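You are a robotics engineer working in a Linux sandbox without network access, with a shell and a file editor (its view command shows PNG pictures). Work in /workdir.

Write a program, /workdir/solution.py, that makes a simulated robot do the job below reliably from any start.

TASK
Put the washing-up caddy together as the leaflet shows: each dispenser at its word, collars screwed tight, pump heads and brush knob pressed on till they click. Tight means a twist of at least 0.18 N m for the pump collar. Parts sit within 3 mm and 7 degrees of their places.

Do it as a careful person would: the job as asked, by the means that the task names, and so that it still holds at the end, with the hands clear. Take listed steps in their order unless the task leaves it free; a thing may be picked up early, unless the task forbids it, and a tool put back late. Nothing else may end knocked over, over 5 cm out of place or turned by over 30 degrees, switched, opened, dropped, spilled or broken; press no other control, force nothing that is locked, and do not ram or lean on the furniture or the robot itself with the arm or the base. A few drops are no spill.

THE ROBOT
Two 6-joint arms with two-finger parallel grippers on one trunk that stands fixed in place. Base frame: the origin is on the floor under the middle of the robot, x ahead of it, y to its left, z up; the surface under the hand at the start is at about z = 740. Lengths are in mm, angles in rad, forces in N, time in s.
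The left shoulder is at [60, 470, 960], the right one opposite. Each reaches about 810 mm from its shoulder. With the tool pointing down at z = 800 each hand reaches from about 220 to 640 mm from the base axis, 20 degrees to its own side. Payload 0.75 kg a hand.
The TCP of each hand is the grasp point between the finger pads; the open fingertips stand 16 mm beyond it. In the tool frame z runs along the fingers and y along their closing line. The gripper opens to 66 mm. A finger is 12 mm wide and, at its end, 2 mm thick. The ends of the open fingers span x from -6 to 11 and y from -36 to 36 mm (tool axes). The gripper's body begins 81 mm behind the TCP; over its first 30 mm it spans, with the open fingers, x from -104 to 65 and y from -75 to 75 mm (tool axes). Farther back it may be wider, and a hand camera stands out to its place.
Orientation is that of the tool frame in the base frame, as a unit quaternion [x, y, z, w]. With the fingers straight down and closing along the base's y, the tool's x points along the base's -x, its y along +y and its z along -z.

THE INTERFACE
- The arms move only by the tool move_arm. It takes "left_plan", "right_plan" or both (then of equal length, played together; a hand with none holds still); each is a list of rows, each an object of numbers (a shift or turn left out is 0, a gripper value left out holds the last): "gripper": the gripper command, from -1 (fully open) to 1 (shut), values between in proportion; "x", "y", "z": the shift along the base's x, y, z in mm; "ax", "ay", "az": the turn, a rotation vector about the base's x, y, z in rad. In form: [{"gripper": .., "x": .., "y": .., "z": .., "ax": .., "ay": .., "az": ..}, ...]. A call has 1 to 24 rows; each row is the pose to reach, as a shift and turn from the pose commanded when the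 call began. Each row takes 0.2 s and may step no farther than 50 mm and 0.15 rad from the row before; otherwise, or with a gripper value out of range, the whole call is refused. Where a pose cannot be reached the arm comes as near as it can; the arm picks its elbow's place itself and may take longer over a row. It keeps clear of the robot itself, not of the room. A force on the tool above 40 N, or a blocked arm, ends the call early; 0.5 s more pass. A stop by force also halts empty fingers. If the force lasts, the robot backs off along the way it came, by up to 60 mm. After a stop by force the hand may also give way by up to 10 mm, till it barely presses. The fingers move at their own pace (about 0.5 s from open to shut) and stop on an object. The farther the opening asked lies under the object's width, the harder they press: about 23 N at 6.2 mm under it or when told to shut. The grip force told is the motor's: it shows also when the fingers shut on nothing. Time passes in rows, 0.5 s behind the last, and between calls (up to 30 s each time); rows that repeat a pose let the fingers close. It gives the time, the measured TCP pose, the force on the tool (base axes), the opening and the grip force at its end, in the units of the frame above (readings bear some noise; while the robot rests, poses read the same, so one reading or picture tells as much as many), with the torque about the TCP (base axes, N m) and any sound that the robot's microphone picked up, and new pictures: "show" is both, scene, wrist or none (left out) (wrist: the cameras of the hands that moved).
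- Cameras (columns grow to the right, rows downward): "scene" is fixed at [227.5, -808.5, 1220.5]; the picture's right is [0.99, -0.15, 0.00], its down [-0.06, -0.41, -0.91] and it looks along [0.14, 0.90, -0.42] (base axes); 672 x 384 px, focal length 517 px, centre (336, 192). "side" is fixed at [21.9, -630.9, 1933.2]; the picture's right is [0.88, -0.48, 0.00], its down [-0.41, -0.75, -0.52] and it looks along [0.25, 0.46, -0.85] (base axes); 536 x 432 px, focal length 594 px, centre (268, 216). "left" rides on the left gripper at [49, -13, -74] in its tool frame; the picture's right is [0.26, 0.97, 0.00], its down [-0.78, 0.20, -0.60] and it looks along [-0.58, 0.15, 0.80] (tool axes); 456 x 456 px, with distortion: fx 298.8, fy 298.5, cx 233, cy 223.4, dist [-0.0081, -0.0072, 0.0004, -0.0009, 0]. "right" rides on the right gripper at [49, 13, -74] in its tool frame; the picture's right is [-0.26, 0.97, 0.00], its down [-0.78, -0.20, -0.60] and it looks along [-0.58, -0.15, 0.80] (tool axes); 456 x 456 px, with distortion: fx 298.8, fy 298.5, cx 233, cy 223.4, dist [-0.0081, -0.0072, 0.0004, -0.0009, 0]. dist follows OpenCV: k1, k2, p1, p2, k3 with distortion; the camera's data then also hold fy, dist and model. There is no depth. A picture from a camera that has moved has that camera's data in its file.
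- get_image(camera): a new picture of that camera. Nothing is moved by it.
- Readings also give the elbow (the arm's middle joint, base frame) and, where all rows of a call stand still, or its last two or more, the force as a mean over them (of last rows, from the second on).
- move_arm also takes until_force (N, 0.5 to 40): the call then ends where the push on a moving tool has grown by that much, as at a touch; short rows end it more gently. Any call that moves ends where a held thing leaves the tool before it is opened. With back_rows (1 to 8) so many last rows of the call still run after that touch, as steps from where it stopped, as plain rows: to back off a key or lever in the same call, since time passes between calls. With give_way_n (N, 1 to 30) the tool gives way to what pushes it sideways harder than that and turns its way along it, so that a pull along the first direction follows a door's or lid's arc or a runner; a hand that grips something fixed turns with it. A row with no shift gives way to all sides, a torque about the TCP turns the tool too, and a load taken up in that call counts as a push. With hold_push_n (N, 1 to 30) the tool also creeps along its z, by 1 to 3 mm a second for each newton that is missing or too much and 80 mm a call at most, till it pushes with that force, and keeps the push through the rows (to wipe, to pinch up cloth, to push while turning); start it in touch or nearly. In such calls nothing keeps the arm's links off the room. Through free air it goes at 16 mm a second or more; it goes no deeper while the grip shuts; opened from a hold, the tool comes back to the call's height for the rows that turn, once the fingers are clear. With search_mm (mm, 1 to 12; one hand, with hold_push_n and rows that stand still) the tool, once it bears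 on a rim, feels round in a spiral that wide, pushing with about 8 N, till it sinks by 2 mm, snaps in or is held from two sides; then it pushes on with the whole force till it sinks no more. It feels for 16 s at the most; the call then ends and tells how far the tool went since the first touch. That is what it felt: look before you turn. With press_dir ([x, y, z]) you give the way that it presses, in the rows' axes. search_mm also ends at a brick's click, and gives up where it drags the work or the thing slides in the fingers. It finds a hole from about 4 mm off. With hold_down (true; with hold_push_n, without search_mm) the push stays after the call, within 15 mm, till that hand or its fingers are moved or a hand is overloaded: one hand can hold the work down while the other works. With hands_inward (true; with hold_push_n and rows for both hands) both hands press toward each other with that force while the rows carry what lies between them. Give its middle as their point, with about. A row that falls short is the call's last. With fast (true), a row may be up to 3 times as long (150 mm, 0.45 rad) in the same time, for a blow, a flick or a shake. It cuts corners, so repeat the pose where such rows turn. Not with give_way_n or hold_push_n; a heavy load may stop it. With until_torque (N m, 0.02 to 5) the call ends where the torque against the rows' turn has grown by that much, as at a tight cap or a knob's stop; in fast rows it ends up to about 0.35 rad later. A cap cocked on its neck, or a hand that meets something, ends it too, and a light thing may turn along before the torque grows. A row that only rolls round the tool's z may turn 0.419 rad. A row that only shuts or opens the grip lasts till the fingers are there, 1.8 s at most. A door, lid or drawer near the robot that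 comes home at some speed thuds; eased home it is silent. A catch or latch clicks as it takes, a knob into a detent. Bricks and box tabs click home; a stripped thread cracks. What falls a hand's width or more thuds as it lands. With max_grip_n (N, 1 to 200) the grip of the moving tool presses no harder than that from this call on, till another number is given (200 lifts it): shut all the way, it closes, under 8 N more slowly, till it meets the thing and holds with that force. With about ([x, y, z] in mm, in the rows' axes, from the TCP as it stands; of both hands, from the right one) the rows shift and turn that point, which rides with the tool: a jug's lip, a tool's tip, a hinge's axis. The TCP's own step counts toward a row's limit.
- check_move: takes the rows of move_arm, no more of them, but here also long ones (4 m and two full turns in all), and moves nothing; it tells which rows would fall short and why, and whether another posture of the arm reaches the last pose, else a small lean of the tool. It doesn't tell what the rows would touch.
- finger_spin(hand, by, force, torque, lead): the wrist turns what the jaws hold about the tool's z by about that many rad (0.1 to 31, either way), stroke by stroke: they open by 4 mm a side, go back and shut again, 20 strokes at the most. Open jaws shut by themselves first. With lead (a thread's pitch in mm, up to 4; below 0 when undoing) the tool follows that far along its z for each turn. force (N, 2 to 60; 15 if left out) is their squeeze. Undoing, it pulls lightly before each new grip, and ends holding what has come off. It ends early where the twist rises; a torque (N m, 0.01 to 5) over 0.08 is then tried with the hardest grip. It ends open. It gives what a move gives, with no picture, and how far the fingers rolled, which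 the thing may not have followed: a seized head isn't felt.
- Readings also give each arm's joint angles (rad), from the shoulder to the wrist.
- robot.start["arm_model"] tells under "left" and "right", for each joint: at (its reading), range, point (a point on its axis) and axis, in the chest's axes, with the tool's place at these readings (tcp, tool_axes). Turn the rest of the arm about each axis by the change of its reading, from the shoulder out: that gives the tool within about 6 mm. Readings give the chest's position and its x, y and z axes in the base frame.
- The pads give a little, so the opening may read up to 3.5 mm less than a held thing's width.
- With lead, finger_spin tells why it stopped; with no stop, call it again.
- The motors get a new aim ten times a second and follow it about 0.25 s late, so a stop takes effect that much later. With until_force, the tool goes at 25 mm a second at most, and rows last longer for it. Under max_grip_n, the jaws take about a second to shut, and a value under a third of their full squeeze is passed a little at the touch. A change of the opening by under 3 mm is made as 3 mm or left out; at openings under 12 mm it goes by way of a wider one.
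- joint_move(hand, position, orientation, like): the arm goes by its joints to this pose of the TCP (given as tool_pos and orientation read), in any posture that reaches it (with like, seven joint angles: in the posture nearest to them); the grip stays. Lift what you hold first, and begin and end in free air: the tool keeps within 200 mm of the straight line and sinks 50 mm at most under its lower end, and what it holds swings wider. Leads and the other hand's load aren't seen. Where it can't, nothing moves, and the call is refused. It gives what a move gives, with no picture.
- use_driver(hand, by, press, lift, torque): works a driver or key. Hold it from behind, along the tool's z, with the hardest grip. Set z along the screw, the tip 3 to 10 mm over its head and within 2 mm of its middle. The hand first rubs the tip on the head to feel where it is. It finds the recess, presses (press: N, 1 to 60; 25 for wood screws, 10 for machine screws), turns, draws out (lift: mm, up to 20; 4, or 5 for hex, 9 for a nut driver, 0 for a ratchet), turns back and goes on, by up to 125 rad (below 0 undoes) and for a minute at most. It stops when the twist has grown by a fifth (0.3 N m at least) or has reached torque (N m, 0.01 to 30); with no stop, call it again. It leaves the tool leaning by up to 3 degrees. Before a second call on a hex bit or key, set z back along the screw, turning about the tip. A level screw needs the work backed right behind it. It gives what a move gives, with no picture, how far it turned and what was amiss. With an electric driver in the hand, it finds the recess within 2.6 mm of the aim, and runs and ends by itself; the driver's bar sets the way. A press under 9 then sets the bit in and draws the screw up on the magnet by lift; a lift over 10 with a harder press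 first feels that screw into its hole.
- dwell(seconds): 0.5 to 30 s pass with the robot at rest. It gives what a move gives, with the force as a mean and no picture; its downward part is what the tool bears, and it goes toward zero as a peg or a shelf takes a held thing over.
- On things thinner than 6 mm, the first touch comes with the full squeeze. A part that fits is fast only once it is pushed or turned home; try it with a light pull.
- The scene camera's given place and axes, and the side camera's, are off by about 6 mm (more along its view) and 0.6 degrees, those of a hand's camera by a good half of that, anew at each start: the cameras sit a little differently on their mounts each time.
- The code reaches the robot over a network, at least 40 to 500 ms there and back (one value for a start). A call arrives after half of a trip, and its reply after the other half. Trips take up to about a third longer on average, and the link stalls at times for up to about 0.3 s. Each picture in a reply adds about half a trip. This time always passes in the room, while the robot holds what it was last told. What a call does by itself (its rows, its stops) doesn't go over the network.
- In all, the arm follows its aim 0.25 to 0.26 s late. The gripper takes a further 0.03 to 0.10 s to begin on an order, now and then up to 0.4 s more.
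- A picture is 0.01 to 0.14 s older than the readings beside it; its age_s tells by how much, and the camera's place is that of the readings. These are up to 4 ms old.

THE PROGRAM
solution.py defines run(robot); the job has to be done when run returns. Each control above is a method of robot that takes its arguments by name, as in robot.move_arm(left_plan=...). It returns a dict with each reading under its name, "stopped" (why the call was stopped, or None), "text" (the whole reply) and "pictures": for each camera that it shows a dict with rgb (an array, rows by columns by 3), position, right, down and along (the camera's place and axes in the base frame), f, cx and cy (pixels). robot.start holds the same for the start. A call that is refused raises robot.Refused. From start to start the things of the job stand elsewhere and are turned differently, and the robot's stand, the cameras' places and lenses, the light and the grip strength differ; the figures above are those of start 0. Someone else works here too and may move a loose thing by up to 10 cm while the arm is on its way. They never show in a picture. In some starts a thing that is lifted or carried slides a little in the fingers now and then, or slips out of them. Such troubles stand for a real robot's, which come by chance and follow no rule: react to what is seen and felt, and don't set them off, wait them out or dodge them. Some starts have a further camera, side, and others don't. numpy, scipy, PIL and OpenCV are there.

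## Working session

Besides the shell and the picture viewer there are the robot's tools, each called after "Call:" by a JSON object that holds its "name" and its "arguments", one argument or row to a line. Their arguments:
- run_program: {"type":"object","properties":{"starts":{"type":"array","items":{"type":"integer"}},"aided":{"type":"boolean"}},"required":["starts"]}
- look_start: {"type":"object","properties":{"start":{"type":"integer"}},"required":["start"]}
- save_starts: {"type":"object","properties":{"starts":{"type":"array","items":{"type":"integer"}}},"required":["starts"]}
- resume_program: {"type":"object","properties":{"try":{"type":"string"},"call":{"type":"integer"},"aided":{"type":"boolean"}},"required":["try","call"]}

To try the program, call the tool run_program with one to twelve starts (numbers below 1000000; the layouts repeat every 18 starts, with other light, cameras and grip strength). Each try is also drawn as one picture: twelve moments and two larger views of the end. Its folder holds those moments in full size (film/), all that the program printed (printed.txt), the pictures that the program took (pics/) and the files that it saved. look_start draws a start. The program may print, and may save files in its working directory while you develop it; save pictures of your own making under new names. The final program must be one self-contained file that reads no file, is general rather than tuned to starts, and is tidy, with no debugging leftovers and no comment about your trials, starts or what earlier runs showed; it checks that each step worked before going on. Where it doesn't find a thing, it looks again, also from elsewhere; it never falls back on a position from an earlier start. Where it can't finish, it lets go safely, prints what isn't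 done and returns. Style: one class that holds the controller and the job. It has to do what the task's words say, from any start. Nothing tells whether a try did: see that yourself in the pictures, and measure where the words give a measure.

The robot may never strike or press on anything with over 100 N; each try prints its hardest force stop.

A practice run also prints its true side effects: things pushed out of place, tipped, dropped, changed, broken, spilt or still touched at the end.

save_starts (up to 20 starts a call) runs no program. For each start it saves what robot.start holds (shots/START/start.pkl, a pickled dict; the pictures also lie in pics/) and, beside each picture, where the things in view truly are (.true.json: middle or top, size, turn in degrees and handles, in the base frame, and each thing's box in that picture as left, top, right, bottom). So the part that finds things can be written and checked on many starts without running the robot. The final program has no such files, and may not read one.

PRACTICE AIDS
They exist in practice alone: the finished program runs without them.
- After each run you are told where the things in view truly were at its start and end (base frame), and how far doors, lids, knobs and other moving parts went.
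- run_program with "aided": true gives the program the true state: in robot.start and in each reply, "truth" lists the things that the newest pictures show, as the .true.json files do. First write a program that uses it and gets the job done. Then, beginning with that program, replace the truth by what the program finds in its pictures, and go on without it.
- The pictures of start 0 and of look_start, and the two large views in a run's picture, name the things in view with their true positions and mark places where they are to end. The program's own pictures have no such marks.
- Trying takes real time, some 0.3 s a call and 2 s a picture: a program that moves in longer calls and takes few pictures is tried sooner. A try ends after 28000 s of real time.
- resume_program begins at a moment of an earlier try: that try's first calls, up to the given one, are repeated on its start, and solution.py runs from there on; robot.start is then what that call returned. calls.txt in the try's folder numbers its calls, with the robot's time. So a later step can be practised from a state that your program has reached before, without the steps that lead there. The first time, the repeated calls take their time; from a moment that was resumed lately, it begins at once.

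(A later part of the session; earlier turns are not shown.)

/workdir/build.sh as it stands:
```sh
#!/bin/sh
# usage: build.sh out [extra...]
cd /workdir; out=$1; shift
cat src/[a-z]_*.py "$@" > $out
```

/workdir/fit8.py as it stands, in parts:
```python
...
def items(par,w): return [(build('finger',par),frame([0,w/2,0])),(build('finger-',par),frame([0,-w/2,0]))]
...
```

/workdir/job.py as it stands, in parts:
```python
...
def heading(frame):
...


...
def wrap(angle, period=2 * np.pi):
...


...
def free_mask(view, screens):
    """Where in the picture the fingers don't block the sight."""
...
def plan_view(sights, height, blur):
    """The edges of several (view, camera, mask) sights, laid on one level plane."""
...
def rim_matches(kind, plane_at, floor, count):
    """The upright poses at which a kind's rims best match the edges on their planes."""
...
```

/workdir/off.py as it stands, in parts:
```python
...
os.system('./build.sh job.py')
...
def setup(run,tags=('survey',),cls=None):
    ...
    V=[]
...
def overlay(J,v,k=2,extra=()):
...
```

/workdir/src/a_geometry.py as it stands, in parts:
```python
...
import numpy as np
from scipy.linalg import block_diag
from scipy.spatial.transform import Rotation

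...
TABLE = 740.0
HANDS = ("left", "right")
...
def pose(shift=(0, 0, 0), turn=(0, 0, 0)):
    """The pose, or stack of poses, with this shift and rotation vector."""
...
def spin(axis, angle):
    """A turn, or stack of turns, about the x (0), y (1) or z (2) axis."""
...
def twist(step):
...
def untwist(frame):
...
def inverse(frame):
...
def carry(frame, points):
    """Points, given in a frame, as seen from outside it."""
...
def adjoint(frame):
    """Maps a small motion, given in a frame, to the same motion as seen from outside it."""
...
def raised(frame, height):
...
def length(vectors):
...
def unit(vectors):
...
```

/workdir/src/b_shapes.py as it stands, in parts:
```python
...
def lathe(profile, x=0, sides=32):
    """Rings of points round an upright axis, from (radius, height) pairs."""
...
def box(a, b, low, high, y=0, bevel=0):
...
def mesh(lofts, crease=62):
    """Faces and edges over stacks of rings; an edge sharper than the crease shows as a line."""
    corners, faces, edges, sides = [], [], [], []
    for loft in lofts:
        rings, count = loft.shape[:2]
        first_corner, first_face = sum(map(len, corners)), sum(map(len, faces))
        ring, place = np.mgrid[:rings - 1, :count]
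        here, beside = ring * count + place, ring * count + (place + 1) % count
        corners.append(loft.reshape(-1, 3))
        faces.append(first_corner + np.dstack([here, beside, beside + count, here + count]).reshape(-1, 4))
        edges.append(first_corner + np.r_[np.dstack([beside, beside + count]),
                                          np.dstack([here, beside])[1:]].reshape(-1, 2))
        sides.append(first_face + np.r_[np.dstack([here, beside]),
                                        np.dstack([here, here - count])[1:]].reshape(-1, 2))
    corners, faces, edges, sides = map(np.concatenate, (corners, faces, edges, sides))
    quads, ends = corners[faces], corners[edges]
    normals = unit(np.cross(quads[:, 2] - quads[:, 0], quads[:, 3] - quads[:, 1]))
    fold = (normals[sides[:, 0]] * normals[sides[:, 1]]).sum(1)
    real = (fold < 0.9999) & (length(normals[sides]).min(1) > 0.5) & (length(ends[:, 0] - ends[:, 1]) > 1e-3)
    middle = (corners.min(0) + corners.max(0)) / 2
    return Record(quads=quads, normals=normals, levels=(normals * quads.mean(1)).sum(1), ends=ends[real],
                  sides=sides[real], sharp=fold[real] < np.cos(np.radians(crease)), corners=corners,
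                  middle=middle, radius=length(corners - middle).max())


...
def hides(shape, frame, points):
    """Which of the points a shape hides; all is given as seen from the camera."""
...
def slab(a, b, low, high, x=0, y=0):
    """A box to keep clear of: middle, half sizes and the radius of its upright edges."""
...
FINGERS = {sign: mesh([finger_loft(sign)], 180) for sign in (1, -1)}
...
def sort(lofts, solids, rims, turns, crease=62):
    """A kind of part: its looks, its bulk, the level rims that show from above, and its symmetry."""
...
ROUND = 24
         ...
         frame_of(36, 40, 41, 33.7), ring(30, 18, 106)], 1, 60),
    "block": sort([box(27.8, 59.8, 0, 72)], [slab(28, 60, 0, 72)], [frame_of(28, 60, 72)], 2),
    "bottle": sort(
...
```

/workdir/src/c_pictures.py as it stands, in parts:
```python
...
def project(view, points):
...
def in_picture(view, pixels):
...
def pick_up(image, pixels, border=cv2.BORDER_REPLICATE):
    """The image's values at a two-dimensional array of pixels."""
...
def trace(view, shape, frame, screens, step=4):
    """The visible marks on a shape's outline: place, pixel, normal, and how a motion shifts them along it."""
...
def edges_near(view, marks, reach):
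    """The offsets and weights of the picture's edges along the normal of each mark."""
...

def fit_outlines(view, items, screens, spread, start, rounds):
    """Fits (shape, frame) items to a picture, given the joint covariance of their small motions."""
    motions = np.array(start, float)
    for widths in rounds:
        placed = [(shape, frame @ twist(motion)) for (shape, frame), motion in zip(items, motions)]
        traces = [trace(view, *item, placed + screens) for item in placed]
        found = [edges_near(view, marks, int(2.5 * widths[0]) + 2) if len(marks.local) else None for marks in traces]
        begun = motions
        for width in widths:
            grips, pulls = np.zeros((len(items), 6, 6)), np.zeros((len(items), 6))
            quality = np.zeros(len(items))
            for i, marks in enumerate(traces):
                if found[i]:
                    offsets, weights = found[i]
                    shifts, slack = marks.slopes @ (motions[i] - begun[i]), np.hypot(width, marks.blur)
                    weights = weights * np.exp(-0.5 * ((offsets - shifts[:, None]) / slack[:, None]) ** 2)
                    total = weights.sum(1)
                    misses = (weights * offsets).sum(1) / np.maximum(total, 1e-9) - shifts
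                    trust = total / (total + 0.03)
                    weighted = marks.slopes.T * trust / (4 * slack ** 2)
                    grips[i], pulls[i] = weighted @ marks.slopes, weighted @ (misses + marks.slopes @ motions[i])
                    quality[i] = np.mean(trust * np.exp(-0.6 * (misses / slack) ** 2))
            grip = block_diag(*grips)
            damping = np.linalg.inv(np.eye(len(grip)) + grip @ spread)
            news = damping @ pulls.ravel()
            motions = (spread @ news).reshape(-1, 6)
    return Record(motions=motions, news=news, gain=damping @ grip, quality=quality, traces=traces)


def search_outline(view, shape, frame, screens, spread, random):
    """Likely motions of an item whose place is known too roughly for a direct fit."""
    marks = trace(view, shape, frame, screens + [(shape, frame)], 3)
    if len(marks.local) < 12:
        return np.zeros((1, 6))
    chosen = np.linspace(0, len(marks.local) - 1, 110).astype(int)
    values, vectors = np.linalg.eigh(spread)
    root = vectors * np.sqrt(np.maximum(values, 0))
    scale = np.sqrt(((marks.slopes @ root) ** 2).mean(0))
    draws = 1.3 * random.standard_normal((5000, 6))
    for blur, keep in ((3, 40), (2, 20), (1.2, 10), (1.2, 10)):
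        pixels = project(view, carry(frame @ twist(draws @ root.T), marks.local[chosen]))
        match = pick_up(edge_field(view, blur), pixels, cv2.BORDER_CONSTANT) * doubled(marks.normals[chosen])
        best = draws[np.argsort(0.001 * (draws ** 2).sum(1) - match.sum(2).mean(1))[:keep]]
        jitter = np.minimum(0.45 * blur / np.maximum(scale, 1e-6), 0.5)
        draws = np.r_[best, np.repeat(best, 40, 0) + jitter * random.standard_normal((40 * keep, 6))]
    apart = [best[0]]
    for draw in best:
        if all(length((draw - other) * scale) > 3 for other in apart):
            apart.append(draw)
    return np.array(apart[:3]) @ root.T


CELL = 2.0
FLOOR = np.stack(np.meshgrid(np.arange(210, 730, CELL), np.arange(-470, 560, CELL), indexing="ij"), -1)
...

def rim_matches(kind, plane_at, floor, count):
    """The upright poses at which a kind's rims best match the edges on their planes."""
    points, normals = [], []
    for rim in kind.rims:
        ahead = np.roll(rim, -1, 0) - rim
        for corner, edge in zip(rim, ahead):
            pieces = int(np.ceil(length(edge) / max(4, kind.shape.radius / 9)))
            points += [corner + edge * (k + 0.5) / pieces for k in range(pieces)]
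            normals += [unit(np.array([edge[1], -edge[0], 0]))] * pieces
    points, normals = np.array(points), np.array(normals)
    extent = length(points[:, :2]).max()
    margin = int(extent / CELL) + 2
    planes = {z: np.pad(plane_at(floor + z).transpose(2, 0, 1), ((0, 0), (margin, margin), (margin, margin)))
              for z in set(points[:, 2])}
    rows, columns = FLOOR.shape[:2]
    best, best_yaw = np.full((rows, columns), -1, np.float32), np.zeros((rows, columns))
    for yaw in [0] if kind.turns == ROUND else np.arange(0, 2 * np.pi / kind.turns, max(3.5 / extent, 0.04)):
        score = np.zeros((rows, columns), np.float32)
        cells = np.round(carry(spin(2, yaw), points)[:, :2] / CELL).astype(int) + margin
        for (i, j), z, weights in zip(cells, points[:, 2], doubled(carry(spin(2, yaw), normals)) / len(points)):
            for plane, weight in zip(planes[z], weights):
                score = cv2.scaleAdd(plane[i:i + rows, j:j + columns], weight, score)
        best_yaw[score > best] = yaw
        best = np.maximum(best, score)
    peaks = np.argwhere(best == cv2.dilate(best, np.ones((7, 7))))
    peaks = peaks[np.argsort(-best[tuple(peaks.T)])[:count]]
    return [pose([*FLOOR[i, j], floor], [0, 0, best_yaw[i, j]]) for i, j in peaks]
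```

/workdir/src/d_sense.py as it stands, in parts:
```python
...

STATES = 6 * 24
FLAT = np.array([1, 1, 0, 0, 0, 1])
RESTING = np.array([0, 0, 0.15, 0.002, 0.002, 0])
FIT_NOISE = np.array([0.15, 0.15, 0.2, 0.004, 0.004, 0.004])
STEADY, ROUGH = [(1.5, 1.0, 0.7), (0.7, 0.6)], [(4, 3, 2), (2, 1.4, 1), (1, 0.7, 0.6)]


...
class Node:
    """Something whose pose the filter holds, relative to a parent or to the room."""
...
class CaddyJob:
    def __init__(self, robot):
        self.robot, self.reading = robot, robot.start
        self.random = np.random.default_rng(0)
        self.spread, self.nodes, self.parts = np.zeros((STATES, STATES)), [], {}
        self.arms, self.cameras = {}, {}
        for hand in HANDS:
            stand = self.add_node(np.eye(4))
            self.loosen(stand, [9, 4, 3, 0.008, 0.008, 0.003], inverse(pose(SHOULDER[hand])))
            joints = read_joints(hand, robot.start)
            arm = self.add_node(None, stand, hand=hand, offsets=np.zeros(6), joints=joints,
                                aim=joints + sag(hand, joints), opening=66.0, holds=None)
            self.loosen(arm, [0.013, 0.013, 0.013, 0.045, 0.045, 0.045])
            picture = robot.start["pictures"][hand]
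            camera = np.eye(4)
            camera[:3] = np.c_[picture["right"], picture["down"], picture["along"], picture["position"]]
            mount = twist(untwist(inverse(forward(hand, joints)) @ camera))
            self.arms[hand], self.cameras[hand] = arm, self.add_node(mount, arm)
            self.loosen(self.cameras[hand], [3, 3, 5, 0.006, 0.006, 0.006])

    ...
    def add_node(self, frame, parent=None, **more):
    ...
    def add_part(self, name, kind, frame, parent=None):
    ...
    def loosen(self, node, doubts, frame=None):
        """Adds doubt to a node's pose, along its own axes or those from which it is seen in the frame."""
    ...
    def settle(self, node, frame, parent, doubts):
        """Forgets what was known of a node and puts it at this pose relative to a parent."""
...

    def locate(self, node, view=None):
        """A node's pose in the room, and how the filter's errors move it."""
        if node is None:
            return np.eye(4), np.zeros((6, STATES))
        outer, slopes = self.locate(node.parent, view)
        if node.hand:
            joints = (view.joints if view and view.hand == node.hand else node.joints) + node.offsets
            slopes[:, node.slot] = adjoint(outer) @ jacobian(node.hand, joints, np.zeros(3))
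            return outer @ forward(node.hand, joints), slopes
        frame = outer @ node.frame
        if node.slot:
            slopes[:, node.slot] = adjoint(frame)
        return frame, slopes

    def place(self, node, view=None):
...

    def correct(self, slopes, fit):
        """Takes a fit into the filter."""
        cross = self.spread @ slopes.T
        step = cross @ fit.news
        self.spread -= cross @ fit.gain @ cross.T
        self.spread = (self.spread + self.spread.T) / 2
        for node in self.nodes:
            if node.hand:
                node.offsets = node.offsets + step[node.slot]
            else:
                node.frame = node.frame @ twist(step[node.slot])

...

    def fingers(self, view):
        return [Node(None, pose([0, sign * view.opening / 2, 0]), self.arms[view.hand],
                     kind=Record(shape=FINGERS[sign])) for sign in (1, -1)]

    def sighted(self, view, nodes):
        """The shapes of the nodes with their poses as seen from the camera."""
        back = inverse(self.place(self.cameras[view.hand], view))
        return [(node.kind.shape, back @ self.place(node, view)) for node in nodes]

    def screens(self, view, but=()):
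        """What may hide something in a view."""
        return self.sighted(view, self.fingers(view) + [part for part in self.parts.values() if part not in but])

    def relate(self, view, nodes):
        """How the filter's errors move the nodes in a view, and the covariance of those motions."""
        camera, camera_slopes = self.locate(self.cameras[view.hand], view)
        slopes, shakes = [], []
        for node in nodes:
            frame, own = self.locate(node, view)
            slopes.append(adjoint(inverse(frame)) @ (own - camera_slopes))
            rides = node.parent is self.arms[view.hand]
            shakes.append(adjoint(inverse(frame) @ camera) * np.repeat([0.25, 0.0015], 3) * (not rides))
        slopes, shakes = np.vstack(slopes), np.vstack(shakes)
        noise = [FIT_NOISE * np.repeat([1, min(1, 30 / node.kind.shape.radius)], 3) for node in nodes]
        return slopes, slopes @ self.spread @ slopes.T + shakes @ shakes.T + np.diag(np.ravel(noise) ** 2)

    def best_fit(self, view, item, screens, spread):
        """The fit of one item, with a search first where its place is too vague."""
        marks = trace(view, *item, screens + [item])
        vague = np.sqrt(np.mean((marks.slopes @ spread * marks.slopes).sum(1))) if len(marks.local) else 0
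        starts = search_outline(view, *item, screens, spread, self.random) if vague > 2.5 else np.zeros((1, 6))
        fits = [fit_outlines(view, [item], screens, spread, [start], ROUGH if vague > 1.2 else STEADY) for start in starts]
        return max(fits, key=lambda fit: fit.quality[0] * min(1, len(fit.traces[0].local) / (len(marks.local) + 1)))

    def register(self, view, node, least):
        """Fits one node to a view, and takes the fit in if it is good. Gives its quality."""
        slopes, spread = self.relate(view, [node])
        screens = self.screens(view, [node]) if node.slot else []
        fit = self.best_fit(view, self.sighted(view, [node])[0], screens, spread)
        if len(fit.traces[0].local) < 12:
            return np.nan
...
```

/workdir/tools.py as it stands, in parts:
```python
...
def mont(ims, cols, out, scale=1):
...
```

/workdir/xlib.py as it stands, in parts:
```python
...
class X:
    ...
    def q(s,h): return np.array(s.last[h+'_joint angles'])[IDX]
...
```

```bash
cd /workdir; python - <<'E'
import re
s=open('src/c_pictures.py').read()
a=s.index('def fit_outlines'); b=s.index('def search_outline')
s=s[:a]+'''def fit_outline(view, shape, frame, screens, spread, motion, rounds):
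    """Fits a shape to a picture by a small motion of known covariance."""
    for widths in rounds:
        item = (shape, frame @ twist(motion))
        marks, begun = trace(view, *item, screens + [item]), motion
        if len(marks.local) < 10:
            return Record(motion=motion, quality=0, count=0)
        offsets, strengths = edges_near(view, marks, int(2.5 * widths[0]) + 2)
        for width in widths:
            shifts, slack = marks.slopes @ (motion - begun), np.hypot(width, marks.blur)
            weights = strengths * np.exp(-0.5 * ((offsets - shifts[:, None]) / slack[:, None]) ** 2)
            total = weights.sum(1)
            misses = (weights * offsets).sum(1) / np.maximum(total, 1e-9) - shifts
            trust = total / (total + 0.03)
            weighted = marks.slopes.T * trust / (4 * slack ** 2)
            grip = weighted @ marks.slopes
            damping = np.linalg.inv(np.eye(6) + grip @ spread)
            news = damping @ weighted @ (misses + marks.slopes @ motion)
            motion = spread @ news
    return Record(motion=motion, news=news, gain=damping @ grip, count=len(marks.local),
                  quality=np.mean(trust * np.exp(-0.6 * (misses / slack) ** 2)))


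'''+s[b:]
s=s.replace('''CELL = 2.0''','''def best_fit(view, shape, frame, screens, spread, random):
    """A shape's fit, with a search first where its place is vague. None if it is out of sight."""
    marks = trace(view, shape, frame, screens + [(shape, frame)], 3)
    if len(marks.local) < 14:
        return None
    vague = np.sqrt(np.mean((marks.slopes @ spread * marks.slopes).sum(1)))
    starts = [np.zeros(6)] + (search_outline(view, marks, frame, spread, random) if vague > 2.5 else [])
    rounds = [(4, 3, 2), (2, 1.4, 1), (1, 0.7, 0.6)] if vague > 1.2 else [(1.5, 1.0, 0.7), (0.7, 0.6)]
    fits = [fit_outline(view, shape, frame, screens, spread, start, rounds) for start in starts]
    return max(fits, key=lambda fit: fit.quality * min(1, 1.6 * fit.count / len(marks.local)))


def colours(view, shape, frame, screens, random):
    """The colours, as logarithms, at points spread over what shows of a shape."""
    sight = inverse(frame)[:3, 3] - shape.quads.mean(1)
    areas = np.maximum((unit(sight) * shape.normals).sum(1), 0) * shape.areas
    quads = shape.quads[random.choice(len(areas), 120, p=areas / areas.sum())]
    points = carry(frame, (quads * random.dirichlet(np.ones(4), len(quads))[..., None]).sum(1))
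    shown = in_picture(view, project(view, points))
    for screen in screens + [(shape, frame)]:
        shown &= ~hides(*screen, points)
    return pick_up(view.logs, project(view, points)[None])[0, shown]


CELL = 2.0''')
a=s.index('def search_outline'); b=s.index('    chosen = np.linspace')
s=s[:a]+'''def search_outline(view, marks, frame, spread, random):
    """Likely motions of a shape whose place is known too roughly for a direct fit."""
'''+s[b:]
s=s.replace("return np.array(apart[:3]) @ root.T","return [root @ draw for draw in apart[:3]]")
open('src/c_pictures.py','w').write(s)
s=open('src/b_shapes.py').read()
s=s.replace("""    normals = unit(np.cross(quads[:, 2] - quads[:, 0], quads[:, 3] - quads[:, 1]))
""","""    spans = np.cross(quads[:, 2] - quads[:, 0], quads[:, 3] - quads[:, 1])
    normals = unit(spans)
""").replace("""corners=corners,
                  middle""","""areas=length(spans) / 2,
                  middle""")
s=s.replace('''    "block": sort(''','''    "leaflet": sort([carry(spin(1, 0.46), box(1.5, 210, 0, 308))], [slab(2, 210, 0, 308)],
                    [np.array([[0, -210, 0], [0, 210, 0]])], 1),
    "block": sort(''')
open('src/b_shapes.py','w').write(s)
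s=open('src/a_geometry.py').read().replace("from scipy.linalg import block_diag\n","")
open('src/a_geometry.py','w').write(s)
s=open('src/d_sense.py').read()
a=s.index('    def fingers(self, view)')
s=s[:a]+'''    def fingers(self, view):
        return [Node(None, pose([0, sign * view.opening / 2, 0]), self.tools[view.hand],
                     kind=Record(shape=FINGERS[sign])) for sign in (1, -1)]

    def sighted(self, view, nodes):
        """The shapes of the nodes with their poses as seen from the camera."""
        back = inverse(self.place(self.cameras[view.hand], view))
        return [(node.kind.shape, back @ self.place(node, view)) for node in nodes]

    def screens(self, view, but=None):
        """What may hide something in a view."""
        return self.sighted(view, self.fingers(view) + [part for part in self.parts.values() if part is not but])

    def match(self, view, node):
        """Fits a node to a view, within what the filter allows; None if it is out of sight."""
        frame, own = self.locate(node, view)
        slopes = adjoint(inverse(frame)) @ (own - self.locate(self.cameras[view.hand], view)[1])
        noise = np.repeat([0.15, 0.12 / max(node.kind.shape.radius, 30)], 3)
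        fit = best_fit(view, *self.sighted(view, [node])[0], self.screens(view, node) if node.slot else [],
                       slopes @ self.spread @ slopes.T + np.diag(noise ** 2), self.random)
        if fit:
            fit.slopes = slopes
        return fit

    def register(self, view, node, least=0.4):
        """Takes a node's fit to a view into the filter if it is good, and gives its quality."""
        fit = self.match(view, node)
        if fit and fit.quality > least:
            self.correct(fit)
        return fit.quality if fit else np.nan

    def tints(self, view, part):
        """The lightness, redness and blueness of points on a part, compared with the table round it."""
        frame = self.place(part, view)
        around = lathe([(part.kind.shape.radius + gap, TABLE) for gap in (10, 30, 50)]) + [*frame[:2, 3], 0]
        pixels = project(view, carry(inverse(self.place(self.cameras[view.hand], view)), around))
        table = pick_up(view.logs, pixels)[in_picture(view, pixels)]
        if len(table) < 20:
            return np.zeros((0, 3))
        found = colours(view, *self.sighted(view, [part])[0], self.screens(view, part), self.random)
        return (found - np.median(table, 0)) @ np.array([[0, 1, 0], [1, -1, 0], [0, -1, 1]]).T
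'''
s=s.replace("def correct(self, slopes, fit):","def correct(self, fit):").replace("cross = self.spread @ slopes.T","cross = self.spread @ fit.slopes.T")
s=s.replace('''FIT_NOISE = np.array([0.15, 0.15, 0.2, 0.004, 0.004, 0.004])
STEADY, ROUGH = [(1.5, 1.0, 0.7), (0.7, 0.6)], [(4, 3, 2), (2, 1.4, 1), (1, 0.7, 0.6)]
''','''WOBBLE = np.repeat([0.6, 0.003], 3)
''').replace("STATES = 6 * 24","STATES = 6 * 25")
s=s.replace("self.arms, self.cameras = {}, {}","self.arms, self.tools, self.cameras = {}, {}, {}")
s=s.replace("self.arms[hand], self.cameras[hand] = arm, self.add_node(mount, arm)","self.arms[hand], self.tools[hand] = arm, self.add_node(np.eye(4), arm)\n            self.cameras[hand] = self.add_node(mount, self.tools[hand])")
s=s.replace('''    def locate(self''','''    def drift(self, hand, travel):
        """What the arm's model misses in one posture fades as the joints travel on."""
        tool, keep = self.tools[hand], np.exp(-travel / 0.3)
        tool.frame = twist(keep * untwist(tool.frame))
        self.spread[tool.slot] *= keep
        self.spread[:, tool.slot] *= keep
        self.loosen(tool, WOBBLE * np.sqrt(1 - keep ** 2))

    def locate(self''')
open('src/d_sense.py','w').write(s)
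E
cat >> off.py <<'E'
KN={'caddy base':'base','dish soap dispenser':'bottle','hand soap dispenser':'bottle','soap pump':'pump','pump collar':'collar','pump head':'head','drain grid':'grid','pumice block':'bar','laundry soap bar':'bar','brush dish':'dish','brush head':'brush','brush knob':'knob','pump block':'block'}
def tframe(t):
    f=pose([*t['centre'][:2],TABLE],[0,0,np.radians(t['yaw'])])
    if t['name']=='pump head': f=f@pose([0,12,0])
    if t['name']=='soap pump': f=raised(f,t['foot_top_z'][1]-35-TABLE)
    return f
E
cat > t4.py <<'E'
from off import *
import pickle
out={}
for run in ('005_start7','005_start12','005_start17','005_start8'):
    J,V,T=setup(run)
    for h in HANDS:
        for v in [v for v in V if v.hand==h][:4]:
            for f in J.fingers(v): J.register(v,f)
    c=[t for t in T if t['name']=='caddy base'][0]
    base=J.add_part('base','base',tframe(c)); J.settle(base,base.frame,None,RESTING+FLAT*np.array([.5,.5,0,0,0,.005]))
    order=[5,16,9,20,7,18,4,15,3,14,2,13,10,21,1,12,0,11,6,17,8,19]
    t0=time.time(); q=[]
    for i in order: J.drift(V[i].hand,9); q.append(J.register(V[i],base))
    print(run,np.array(q),time.time()-t0)
    for k,t in enumerate(T):
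        if t['name'] in KN and t['name']!='caddy base':
            p=J.add_part(t['name']+str(k),KN[t['name']],tframe(t)); J.settle(p,p.frame,None,RESTING+FLAT*np.array([1,1,0,0,0,.02*(p.kind.turns!=ROUND)])); p.t=t
    Q={};C={}
    t0=time.time()
    for i in order:
        J.drift(V[i].hand,9)
        for n,p in J.parts.items():
            r=J.register(V[i],p)
            if r==r: Q.setdefault(n,[]).append(r); C.setdefault(n,[]).append(J.tints(V[i],p))
    print(time.time()-t0)
    for n,p in J.parts.items():
        c_=np.concatenate(C[n]); t=getattr(p,'t',c)
        print(f'{n:24s} n={len(Q[n]):2d} q={np.mean(Q[n]):.2f} min {np.min(Q[n]):.2f} d',untwist(inverse(tframe(t))@p.frame)[:2],'col',np.median(c_,0),np.percentile(c_,84,0)-np.percentile(c_,16,0))
    if run=='005_start7': tools.mont([overlay(J,V[i],1) for i in order[:12]],4,'v/a.png')
E
python t4.py
```

```text
005_start7 [0.61 0.63 0.66 0.61 0.65 0.69 0.61 0.61 0.55 0.67 0.64 0.73 0.35 0.68 0.55 0.72  nan  nan 0.46 0.79  nan  nan] 0.39063477516174316
1.4008615016937256
base                     n=18 q=0.63 min 0.35 d [ 0.33 -0.2 ] col [-0.54 -0.03  0.06] [0.45 0.06 0.1 ]
dish soap dispenser1     n= 9 q=0.68 min 0.57 d [0.63 0.59] col [-0.09 -0.28 -0.32] [0.33 0.17 0.19]
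soap pump2               n= 9 q=0.63 min 0.52 d [0.33 0.02] col [ 0.2   0.01 -0.  ] [1.   0.09 0.22]
hand soap dispenser3     n=10 q=0.76 min 0.57 d [-0.18  0.02] col [ 0.1   0.08 -0.14] [0.45 0.07 0.13]
soap pump4               n= 7 q=0.62 min 0.53 d [-0.25  0.94] col [0.14 0.   0.01] [0.94 0.08 0.17]
drain grid5              n= 9 q=0.67 min 0.52 d [ 0.54 -0.18] col [0.06 0.01 0.  ] [0.43 0.04 0.08]
pumice block6            n=10 q=0.68 min 0.00 d [ 0.53 -0.33] col [ 0.11  0.03 -0.07] [0.41 0.02 0.09]
laundry soap bar7        n= 9 q=0.75 min 0.55 d [0.41 0.25] col [-0.06 -0.29  0.36] [0.26 0.13 0.13]
brush dish8              n=11 q=0.72 min 0.52 d [-0.65  0.17] col [ 0.08  0.02 -0.03] [0.44 0.04 0.07]
brush head9              n= 9 q=0.68 min 0.63 d [-0.08  0.37] col [ 0.06  0.17 -0.24] [0.22 0.07 0.09]
pump collar10            n= 6 q=0.67 min 0.58 d [ 0.05 -0.34] col [-0.09  0.04 -0.05] [0.57 0.06 0.12]
pump head11              n= 9 q=0.75 min 0.65 d [-0.44 -0.04] col [-0.5   0.    0.02] [0.24 0.04 0.06]
pump collar12            n= 8 q=0.67 min 0.58 d [-0.44 -0.33] col [-0.06  0.04 -0.06] [0.49 0.06 0.12]
pump head13              n= 7 q=0.73 min 0.63 d [0.26 0.28] col [-0.51  0.01  0.01] [0.2  0.03 0.06]
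brush knob14             n= 8 q=0.75 min 0.67 d [-0.32  0.04] col [-0.36  0.51 -0.08] [0.54 0.25 0.19]
pump block15             n=13 q=0.75 min 0.58 d [-0.03  0.63] col [ 0.05  0.16 -0.21] [0.37 0.08 0.15]
005_start12 [0.57 0.61 0.58 0.62 0.64 0.55 0.64 0.7  0.59 0.56 0.69 0.69 0.78 0.47 0.62 0.51  nan  nan 0.78 0.47  nan  nan] 0.3547680377960205
1.4316051006317139
base                     n=18 q=0.62 min 0.46 d [0.14 0.47] col [-0.53 -0.02  0.04] [0.5  0.06 0.11]
dish soap dispenser1     n= 8 q=0.65 min 0.54 d [0.08 0.25] col [-0.25 -0.28 -0.28] [0.47 0.2  0.2 ]
soap pump2               n= 9 q=0.64 min 0.49 d [0.38 0.01] col [ 0.11  0.05 -0.04] [1.28 0.12 0.16]
hand soap dispenser3     n= 8 q=0.70 min 0.60 d [-0.31 -0.12] col [ 0.16  0.07 -0.15] [0.33 0.05 0.13]
soap pump4               n= 8 q=0.60 min 0.49 d [0.11 0.07] col [-0.04  0.02 -0.04] [1.05 0.09 0.18]
drain grid5              n=12 q=0.68 min 0.54 d [-0.07 -0.21] col [-0.01  0.06 -0.02] [0.44 0.1  0.13]
pumice block6            n=11 q=0.79 min 0.47 d [ 0.46 -0.44] col [ 0.18  0.01 -0.01] [0.24 0.03 0.07]
laundry soap bar7        n= 9 q=0.83 min 0.69 d [0.62 0.13] col [-0.03 -0.28  0.26] [0.12 0.07 0.09]
brush dish8              n= 9 q=0.68 min 0.53 d [-0.12  0.24] col [ 0.12  0.03 -0.04] [0.4  0.04 0.1 ]
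brush head9              n= 8 q=0.67 min 0.61 d [-0.4  -0.21] col [ 0.01  0.17 -0.27] [0.27 0.08 0.06]
pump collar10            n= 7 q=0.65 min 0.58 d [0.06 0.12] col [-0.23  0.04 -0.06] [0.42 0.06 0.1 ]
pump head11              n= 8 q=0.71 min 0.62 d [-0.62 -0.3 ] col [-0.75  0.01  0.01] [0.21 0.03 0.05]
pump collar12            n= 9 q=0.67 min 0.55 d [0.59 0.44] col [-0.08  0.02 -0.03] [0.67 0.06 0.09]
pump head13              n= 6 q=0.76 min 0.69 d [-0.49 -0.21] col [-0.71  0.    0.03] [0.17 0.04 0.06]
brush knob14             n= 8 q=0.72 min 0.67 d [-0.7   0.32] col [-0.52  0.6  -0.09] [0.56 0.24 0.11]
pump block15             n=14 q=0.71 min 0.53 d [-0.25 -0.09] col [ 0.04  0.18 -0.22] [0.61 0.1  0.24]
005_start17 [0.47 0.58 0.63 0.61 0.55 0.58 0.49 0.62 0.31 0.45 0.42 0.68 0.46  nan 0.35  nan  nan  nan 0.41  nan 0.46  nan] 0.36895036697387695
1.4324920177459717
base                     n=16 q=0.51 min 0.35 d [ 0.25 -0.12] col [-0.55 -0.02  0.03] [0.51 0.05 0.1 ]
dish soap dispenser1     n= 6 q=0.57 min 0.38 d [-0.42  0.75] col [-0.34 -0.26 -0.28] [0.37 0.2  0.18]
soap pump2               n= 8 q=0.60 min 0.50 d [-0.96  0.49] col [-0.01  0.01 -0.01] [0.99 0.09 0.21]
hand soap dispenser3     n= 9 q=0.58 min 0.37 d [0.16 0.33] col [ 0.19  0.06 -0.11] [0.25 0.03 0.14]
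soap pump4               n= 6 q=0.57 min 0.30 d [-1.    0.31] col [-0.08  0.04 -0.05] [1.05 0.09 0.18]
drain grid5              n= 8 q=0.61 min 0.38 d [0.12 0.03] col [-0.03  0.    0.02] [0.4  0.02 0.05]
pumice block6            n=11 q=0.66 min 0.47 d [ 0.02 -0.05] col [ 0.18  0.02 -0.06] [0.6  0.04 0.09]
laundry soap bar7        n= 7 q=0.83 min 0.77 d [-0.65  0.41] col [-0.15 -0.3   0.39] [0.18 0.11 0.19]
brush dish8              n=10 q=0.64 min 0.43 d [ 0.77 -0.  ] col [ 0.09  0.03 -0.05] [0.4  0.03 0.06]
brush head9              n=11 q=0.67 min 0.49 d [0.05 0.19] col [ 0.03  0.15 -0.22] [0.37 0.07 0.09]
pump collar10            n= 8 q=0.58 min 0.46 d [-0.46 -0.04] col [ 0.07  0.03 -0.02] [0.51 0.07 0.14]
pump head11              n= 7 q=0.64 min 0.50 d [ 0.35 -0.29] col [-0.66  0.01  0.01] [0.36 0.03 0.06]
pump collar12            n= 8 q=0.56 min 0.51 d [-0.45 -0.45] col [-0.14  0.03 -0.04] [0.38 0.05 0.12]
pump head13              n= 8 q=0.74 min 0.65 d [-0.17 -0.12] col [-0.66  0.01  0.01] [0.29 0.02 0.06]
brush knob14             n= 9 q=0.68 min 0.60 d [0.47 0.03] col [-0.66  0.51 -0.08] [0.75 0.28 0.13]
pump block17             n=14 q=0.68 min 0.38 d [0.31 0.21] col [-0.14  0.17 -0.2 ] [0.34 0.09 0.22]
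005_start8 [0.55 0.64 0.51 0.56 0.57 0.72 0.48 0.65 0.46 0.58 0.49 0.72 0.26 0.69 0.43 0.48  nan  nan 0.38 0.52  nan  nan] 0.3646090030670166
1.6483283042907715
base                     n=18 q=0.53 min 0.22 d [ 0.44 -0.43] col [-0.57 -0.01  0.02] [0.48 0.06 0.12]
dish soap dispenser1     n=10 q=0.59 min 0.45 d [0.01 0.53] col [-0.32 -0.26 -0.28] [0.52 0.24 0.2 ]
soap pump2               n= 8 q=0.59 min 0.28 d [-0.1   0.34] col [ 0.17 -0.01  0.04] [0.93 0.07 0.1 ]
hand soap dispenser3     n=11 q=0.61 min 0.31 d [ 0.56 -0.02] col [ 0.32  0.09 -0.09] [0.42 0.08 0.13]
soap pump4               n= 9 q=0.56 min 0.30 d [0.12 0.5 ] col [0.12 0.   0.01] [0.98 0.1  0.17]
drain grid5              n= 9 q=0.61 min 0.37 d [-0.02 -0.74] col [ 0.17  0.02 -0.04] [0.5  0.03 0.05]
pumice block6            n=12 q=0.54 min 0.16 d [ 0.52 -0.49] col [ 0.15  0.02 -0.02] [0.56 0.06 0.16]
laundry soap bar7        n= 8 q=0.78 min 0.69 d [-0.17 -0.36] col [ 0.01 -0.24  0.25] [0.59 0.15 0.27]
brush dish8              n= 8 q=0.57 min 0.30 d [0.59 0.15] col [ 0.05 -0.03  0.07] [0.45 0.06 0.09]
brush head9              n= 8 q=0.63 min 0.36 d [ 0.46 -0.44] col [ 0.03  0.16 -0.25] [0.25 0.08 0.07]
pump collar10            n= 7 q=0.32 min 0.00 d [-0.31  0.1 ] col [ 0.01  0.01 -0.01] [0.25 0.06 0.1 ]
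pump head11              n= 7 q=0.69 min 0.32 d [ 0.55 -0.16] col [-0.63  0.01  0.01] [0.31 0.05 0.1 ]
pump collar12            n= 8 q=0.61 min 0.42 d [ 0.09 -0.23] col [ 0.04  0.03 -0.03] [0.53 0.06 0.15]
pump head13              n= 9 q=0.65 min 0.43 d [ 0.43 -0.04] col [-0.49 -0.01  0.08] [0.3  0.04 0.11]
brush knob14             n= 9 q=0.68 min 0.32 d [0.34 0.1 ] col [-0.4   0.59 -0.1 ] [0.46 0.24 0.2 ]
pump block15             n=13 q=0.73 min 0.48 d [ 0.41 -0.17] col [ 0.03  0.16 -0.23] [0.32 0.05 0.11]
pump collar18            n=10 q=0.16 min 0.00 d [0.55 0.16] col [-0.01 -0.    0.01] [0.12 0.02 0.02]
```

View /workdir/v/a.png

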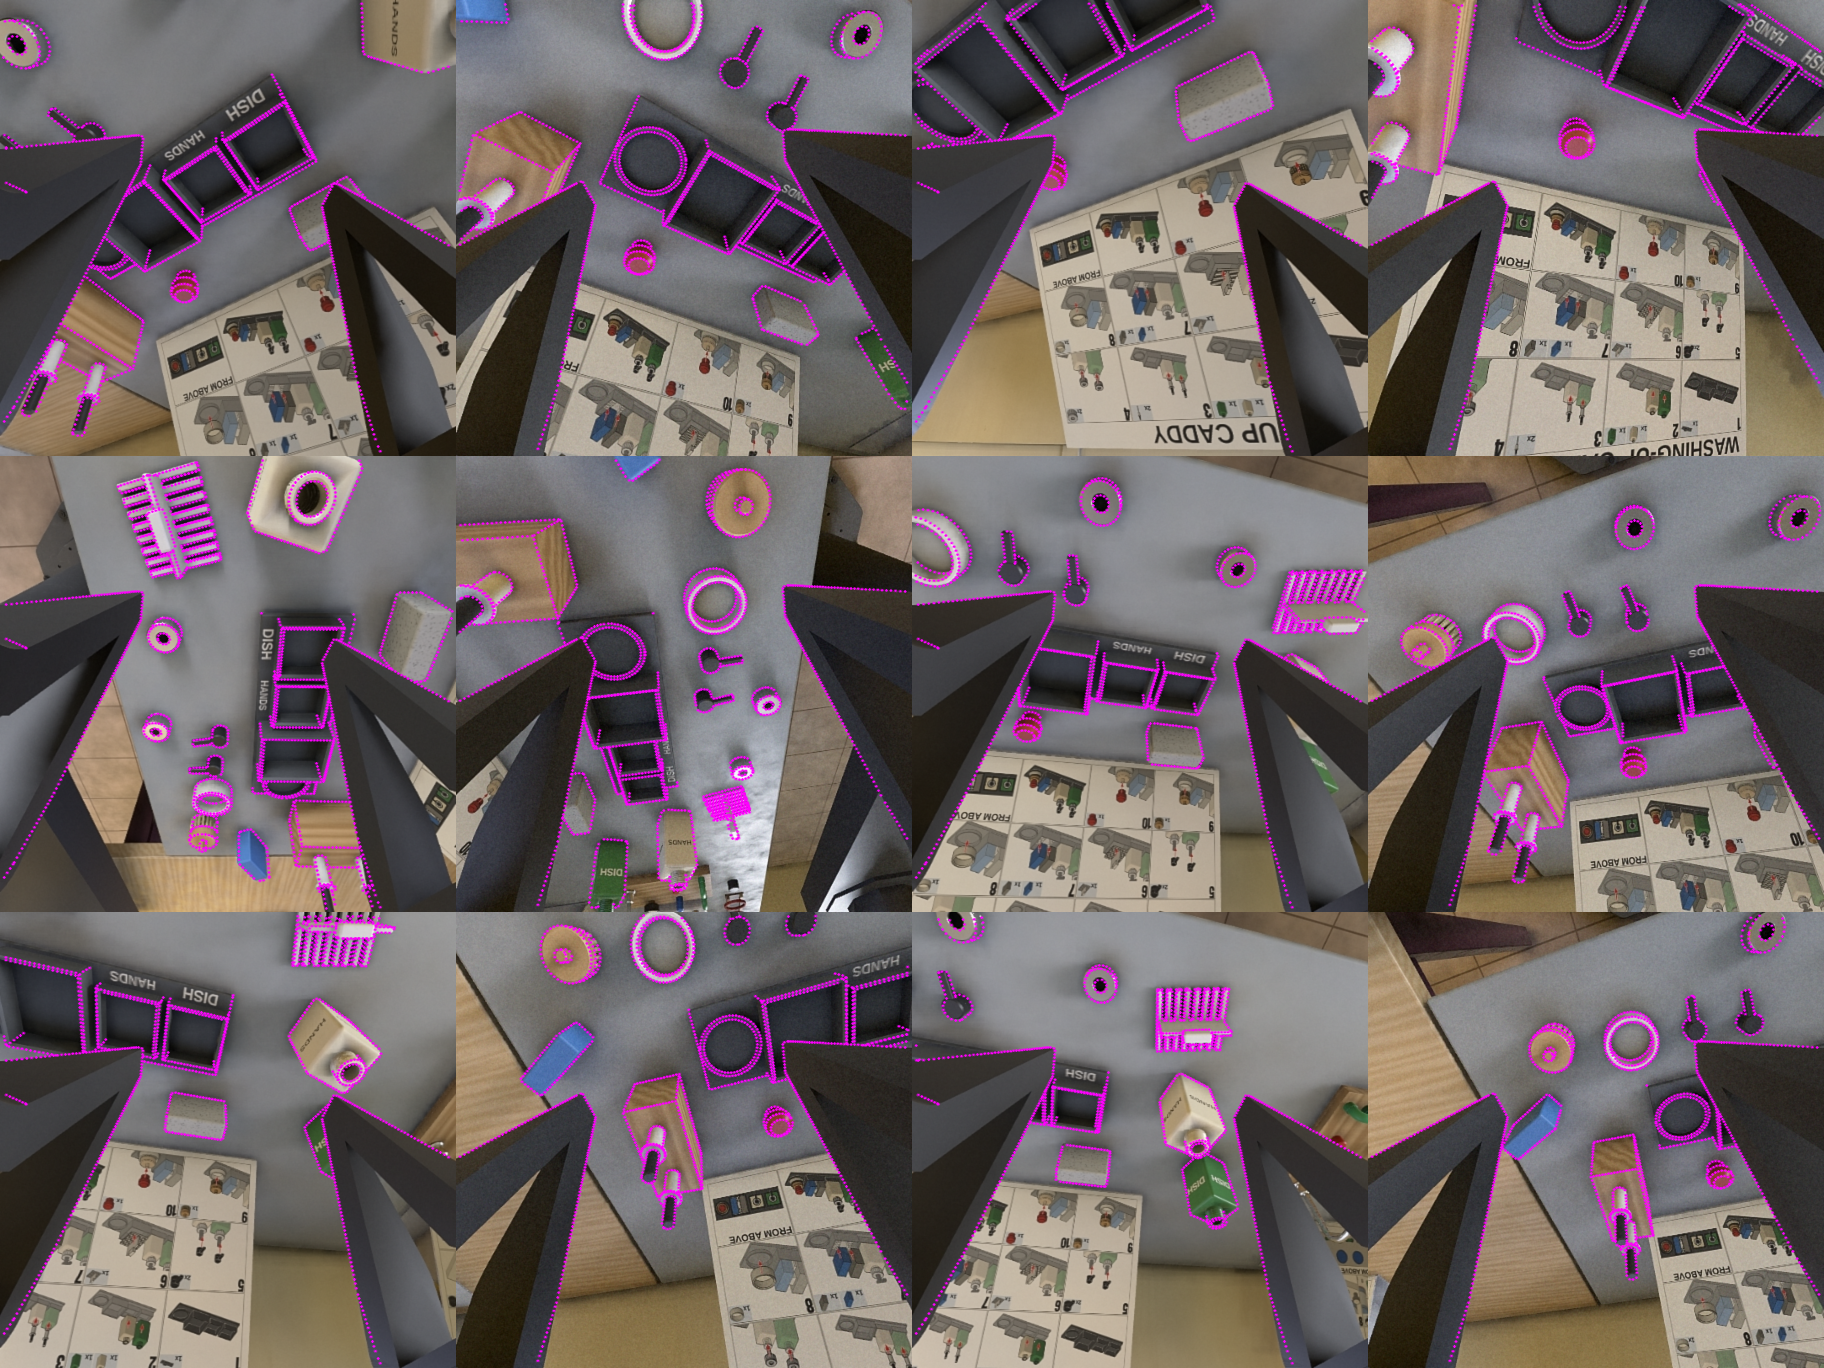

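```bash
cd /workdir; cat > t5.py <<'E'
from off import *
ims=[]
for run in ('005_start7','005_start12','005_start17','005_start8'):
    J,V,T=setup(run)
    for h in HANDS:
        for v in [v for v in V if v.hand==h][:4]:
            for f in J.fingers(v): J.register(v,f)
    c=[t for t in T if t['name']=='caddy base'][0]
    base=J.add_part('base','base',tframe(c)); J.settle(base,base.frame,None,RESTING+FLAT*np.array([.5,.5,0,0,0,.005]))
    order=[5,16,9,20,7,18,4,15,3,14,2,13,10,21,1,12,0,11,6,17,8,19]
    for i in order: J.drift(V[i].hand,9); J.register(V[i],base)
    for k,t in enumerate(T):
        if t['name'] in KN and t['name']!='caddy base' and len(J.parts)<16:
            p=J.add_part(t['name']+str(k),KN[t['name']],tframe(t)); J.settle(p,p.frame,None,RESTING+FLAT*np.array([1,1,0,0,0,.02*(p.kind.turns!=ROUND)])); p.t=t
    for i in order:
        J.drift(V[i].hand,9)
        for n,p in J.parts.items(): J.register(V[i],p)
    S=[(v,J.place(J.cameras[v.hand],v),free_mask(v,J.sighted(v,J.fingers(v)))) for v in V]
    # mosaic on a leaning plane
    F=rim_matches(Record(rims=[np.array([[0,-190,0],[0,190,0.]])],shape=Record(radius=100),turns=2),lambda z:plan_view(S,z,1.2),TABLE+1,6)
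    print([(f[0,3],f[1,3],round(np.degrees(heading(f)))) for f in F])
    f=[f for f in F if f[0,3]>550 and abs(wrap(heading(f),np.pi))<.4][0]
    f=pose(f[:3,3],[0,0,wrap(heading(f),np.pi)])
    for ln in (0.45,0.55):
        g=f@spin(1,ln)
        P=carry(g,np.dstack([np.zeros((400,560)),*np.meshgrid(np.arange(280,-280,-1.),np.arange(370,-30,-1.))]))
        acc=[]
        for v,cam,m in S:
            px=project(v,carry(inverse(cam),P)); ok=pick_up(m,px,cv2.BORDER_CONSTANT)>.5
            ok&=carry(inverse(cam),P)[...,2]>50
            im=pick_up(v.rgb,px).astype(float); im[~ok]=np.nan; acc.append(im)
        ims.append(np.nan_to_num(np.nanmean(acc,0)).astype(np.uint8))
tools.mont(ims,2,'v/a.png')
E
python t5.py 2>&1 | grep -v -i warn
```

```text
[(np.float64(256.0), np.float64(190.0), 0), (np.float64(256.0), np.float64(202.0), 0), (np.float64(256.0), np.float64(212.0), 0), (np.float64(256.0), np.float64(180.0), 0), (np.float64(256.0), np.float64(364.0), 0), (np.float64(256.0), np.float64(222.0), 0)]
Traceback (most recent call last):
  File "/workdir/t5.py", line 22, in <module>
    f=[f for f in F if f[0,3]>550 and abs(wrap(heading(f),np.pi))<.4][0]
      ~~~~~~~~~~~~~~~~~~~~~~~~~~~~~~~~~~~~~~~~~~~~~~~~~~~~~~~~~~~~~~~^^^
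IndexError: list index out of range
```

View /workdir/v/a.png

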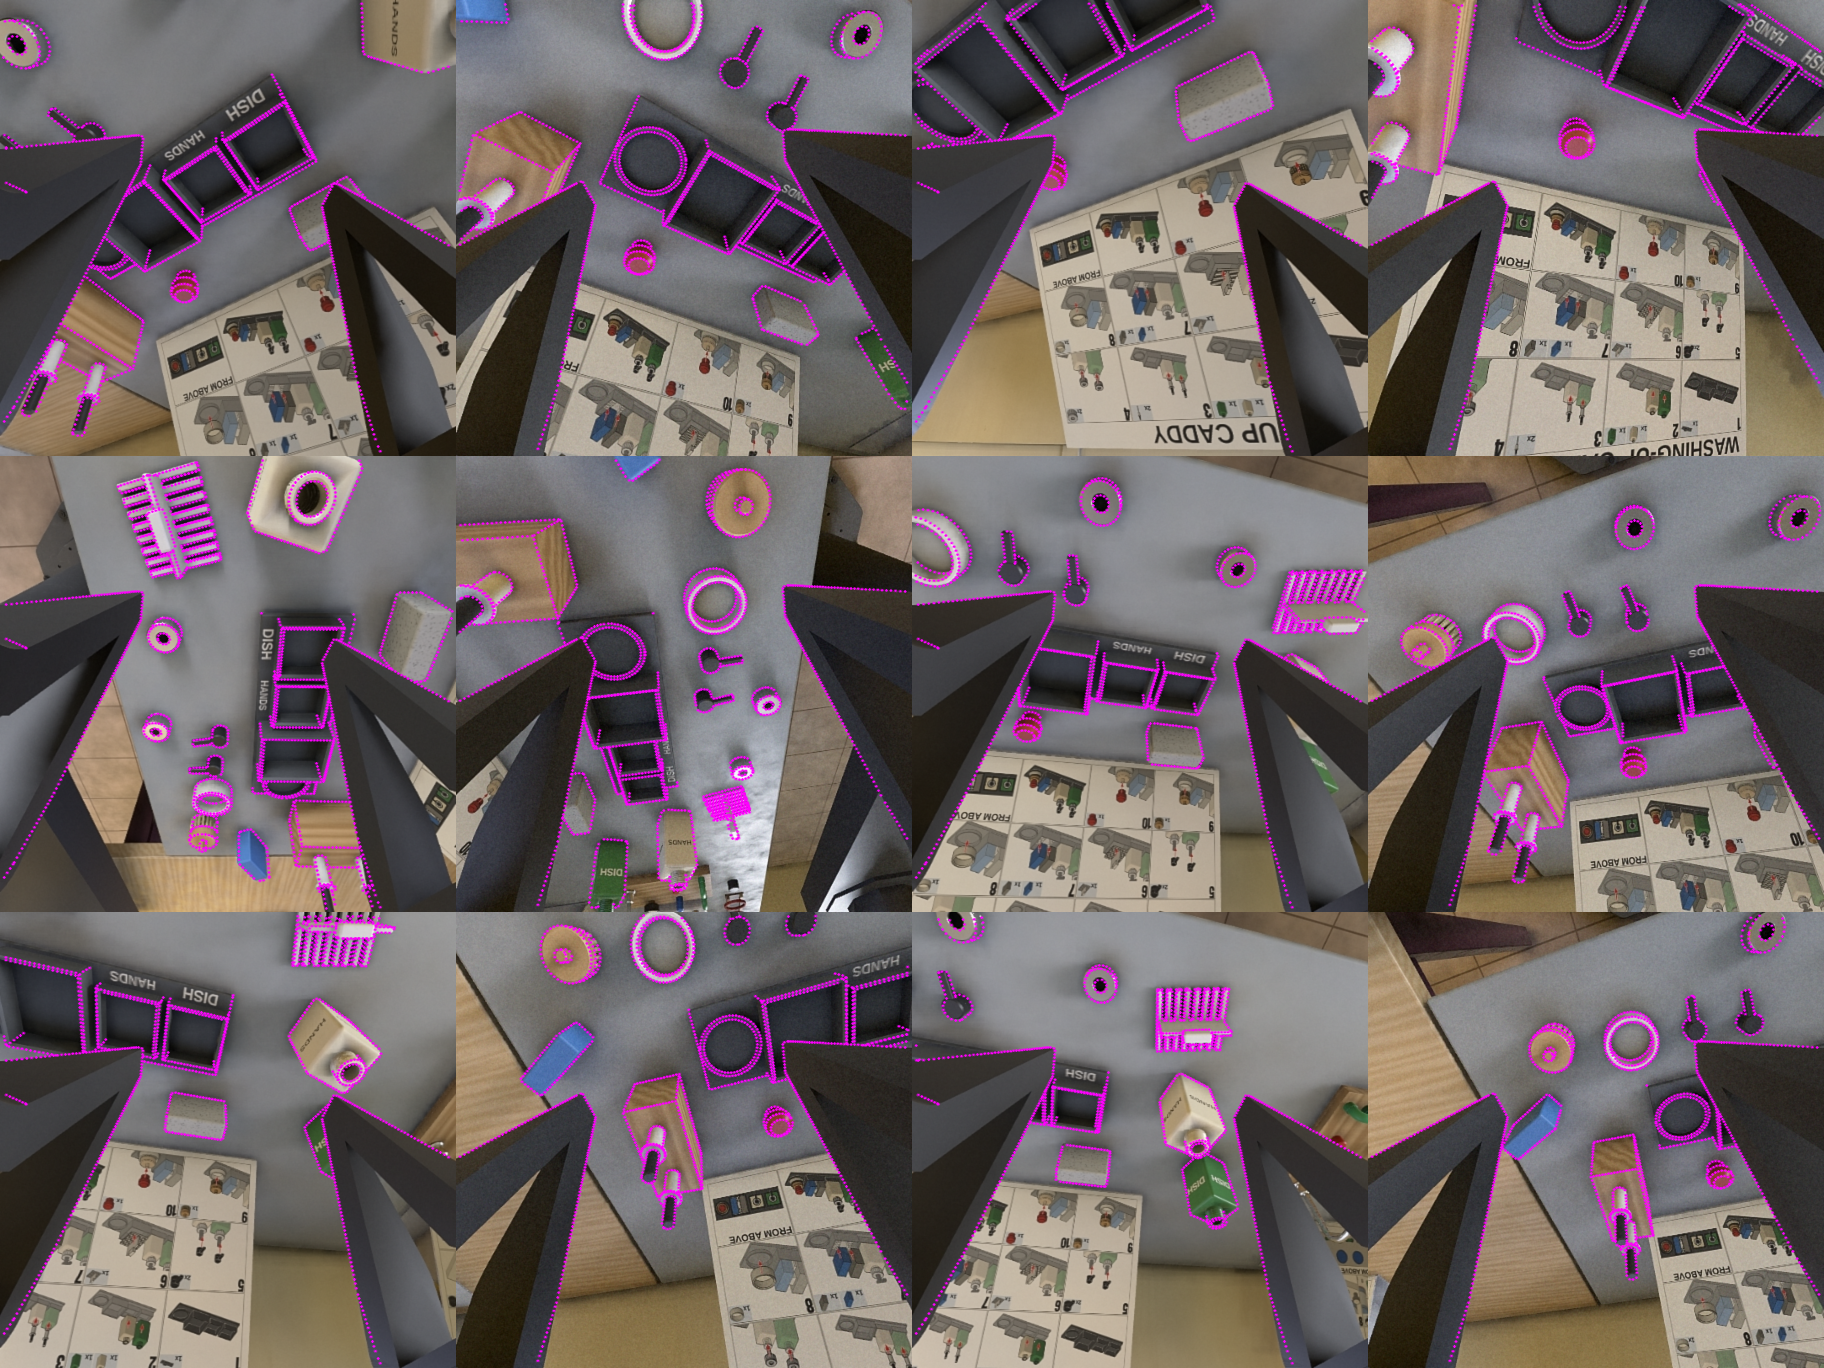

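```bash
cd /workdir; python - <<'E'
s=open('src/c_pictures.py').read()
s=s.replace('def rim_matches(kind, plane_at, floor, count):\n    """The upright poses at which a kind\'s rims best match the edges on their planes."""','def rim_matches(kind, plane_at, area, count):\n    """The upright poses within an area at which a kind\'s rims best match the edges on their planes."""')
s=s.replace("plane_at(floor + z)","plane_at(TABLE + z)").replace("pose([*FLOOR[i, j], floor]","pose([*FLOOR[i, j], TABLE]")
s=s.replace("peaks = np.argwhere(best == cv2.dilate(best, np.ones((7, 7))))","peaks = np.argwhere(area & (best > 0) & (best == cv2.dilate(best, np.ones((7, 7)))))")
open('src/c_pictures.py','w').write(s)
E
sed -i 's/TABLE+1,6)/FLOOR[...,0]>550,6)/; s/print(\[(f\[0,3\],f\[1,3\],round/print([(int(f[0,3]),int(f[1,3]),round/' t5.py; python t5.py 2>&1 | grep -v -i warn
```

```text
  ims.append(np.nan_to_num(np.nanmean(acc,0)).astype(np.uint8))
[(552, -342, 89), (564, -342, 89), (574, -342, 89), (584, -342, 89), (652, 36, 0), (598, -350, 89)]
[(554, -346, 92), (564, -346, 92), (574, -346, 92), (584, -346, 92), (594, -346, 92), (606, -346, 92)]
Traceback (most recent call last):
  File "/workdir/t5.py", line 22, in <module>
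    f=[f for f in F if f[0,3]>550 and abs(wrap(heading(f),np.pi))<.4][0]
      ~~~~~~~~~~~~~~~~~~~~~~~~~~~~~~~~~~~~~~~~~~~~~~~~~~~~~~~~~~~~~~~^^^
IndexError: list index out of range
```

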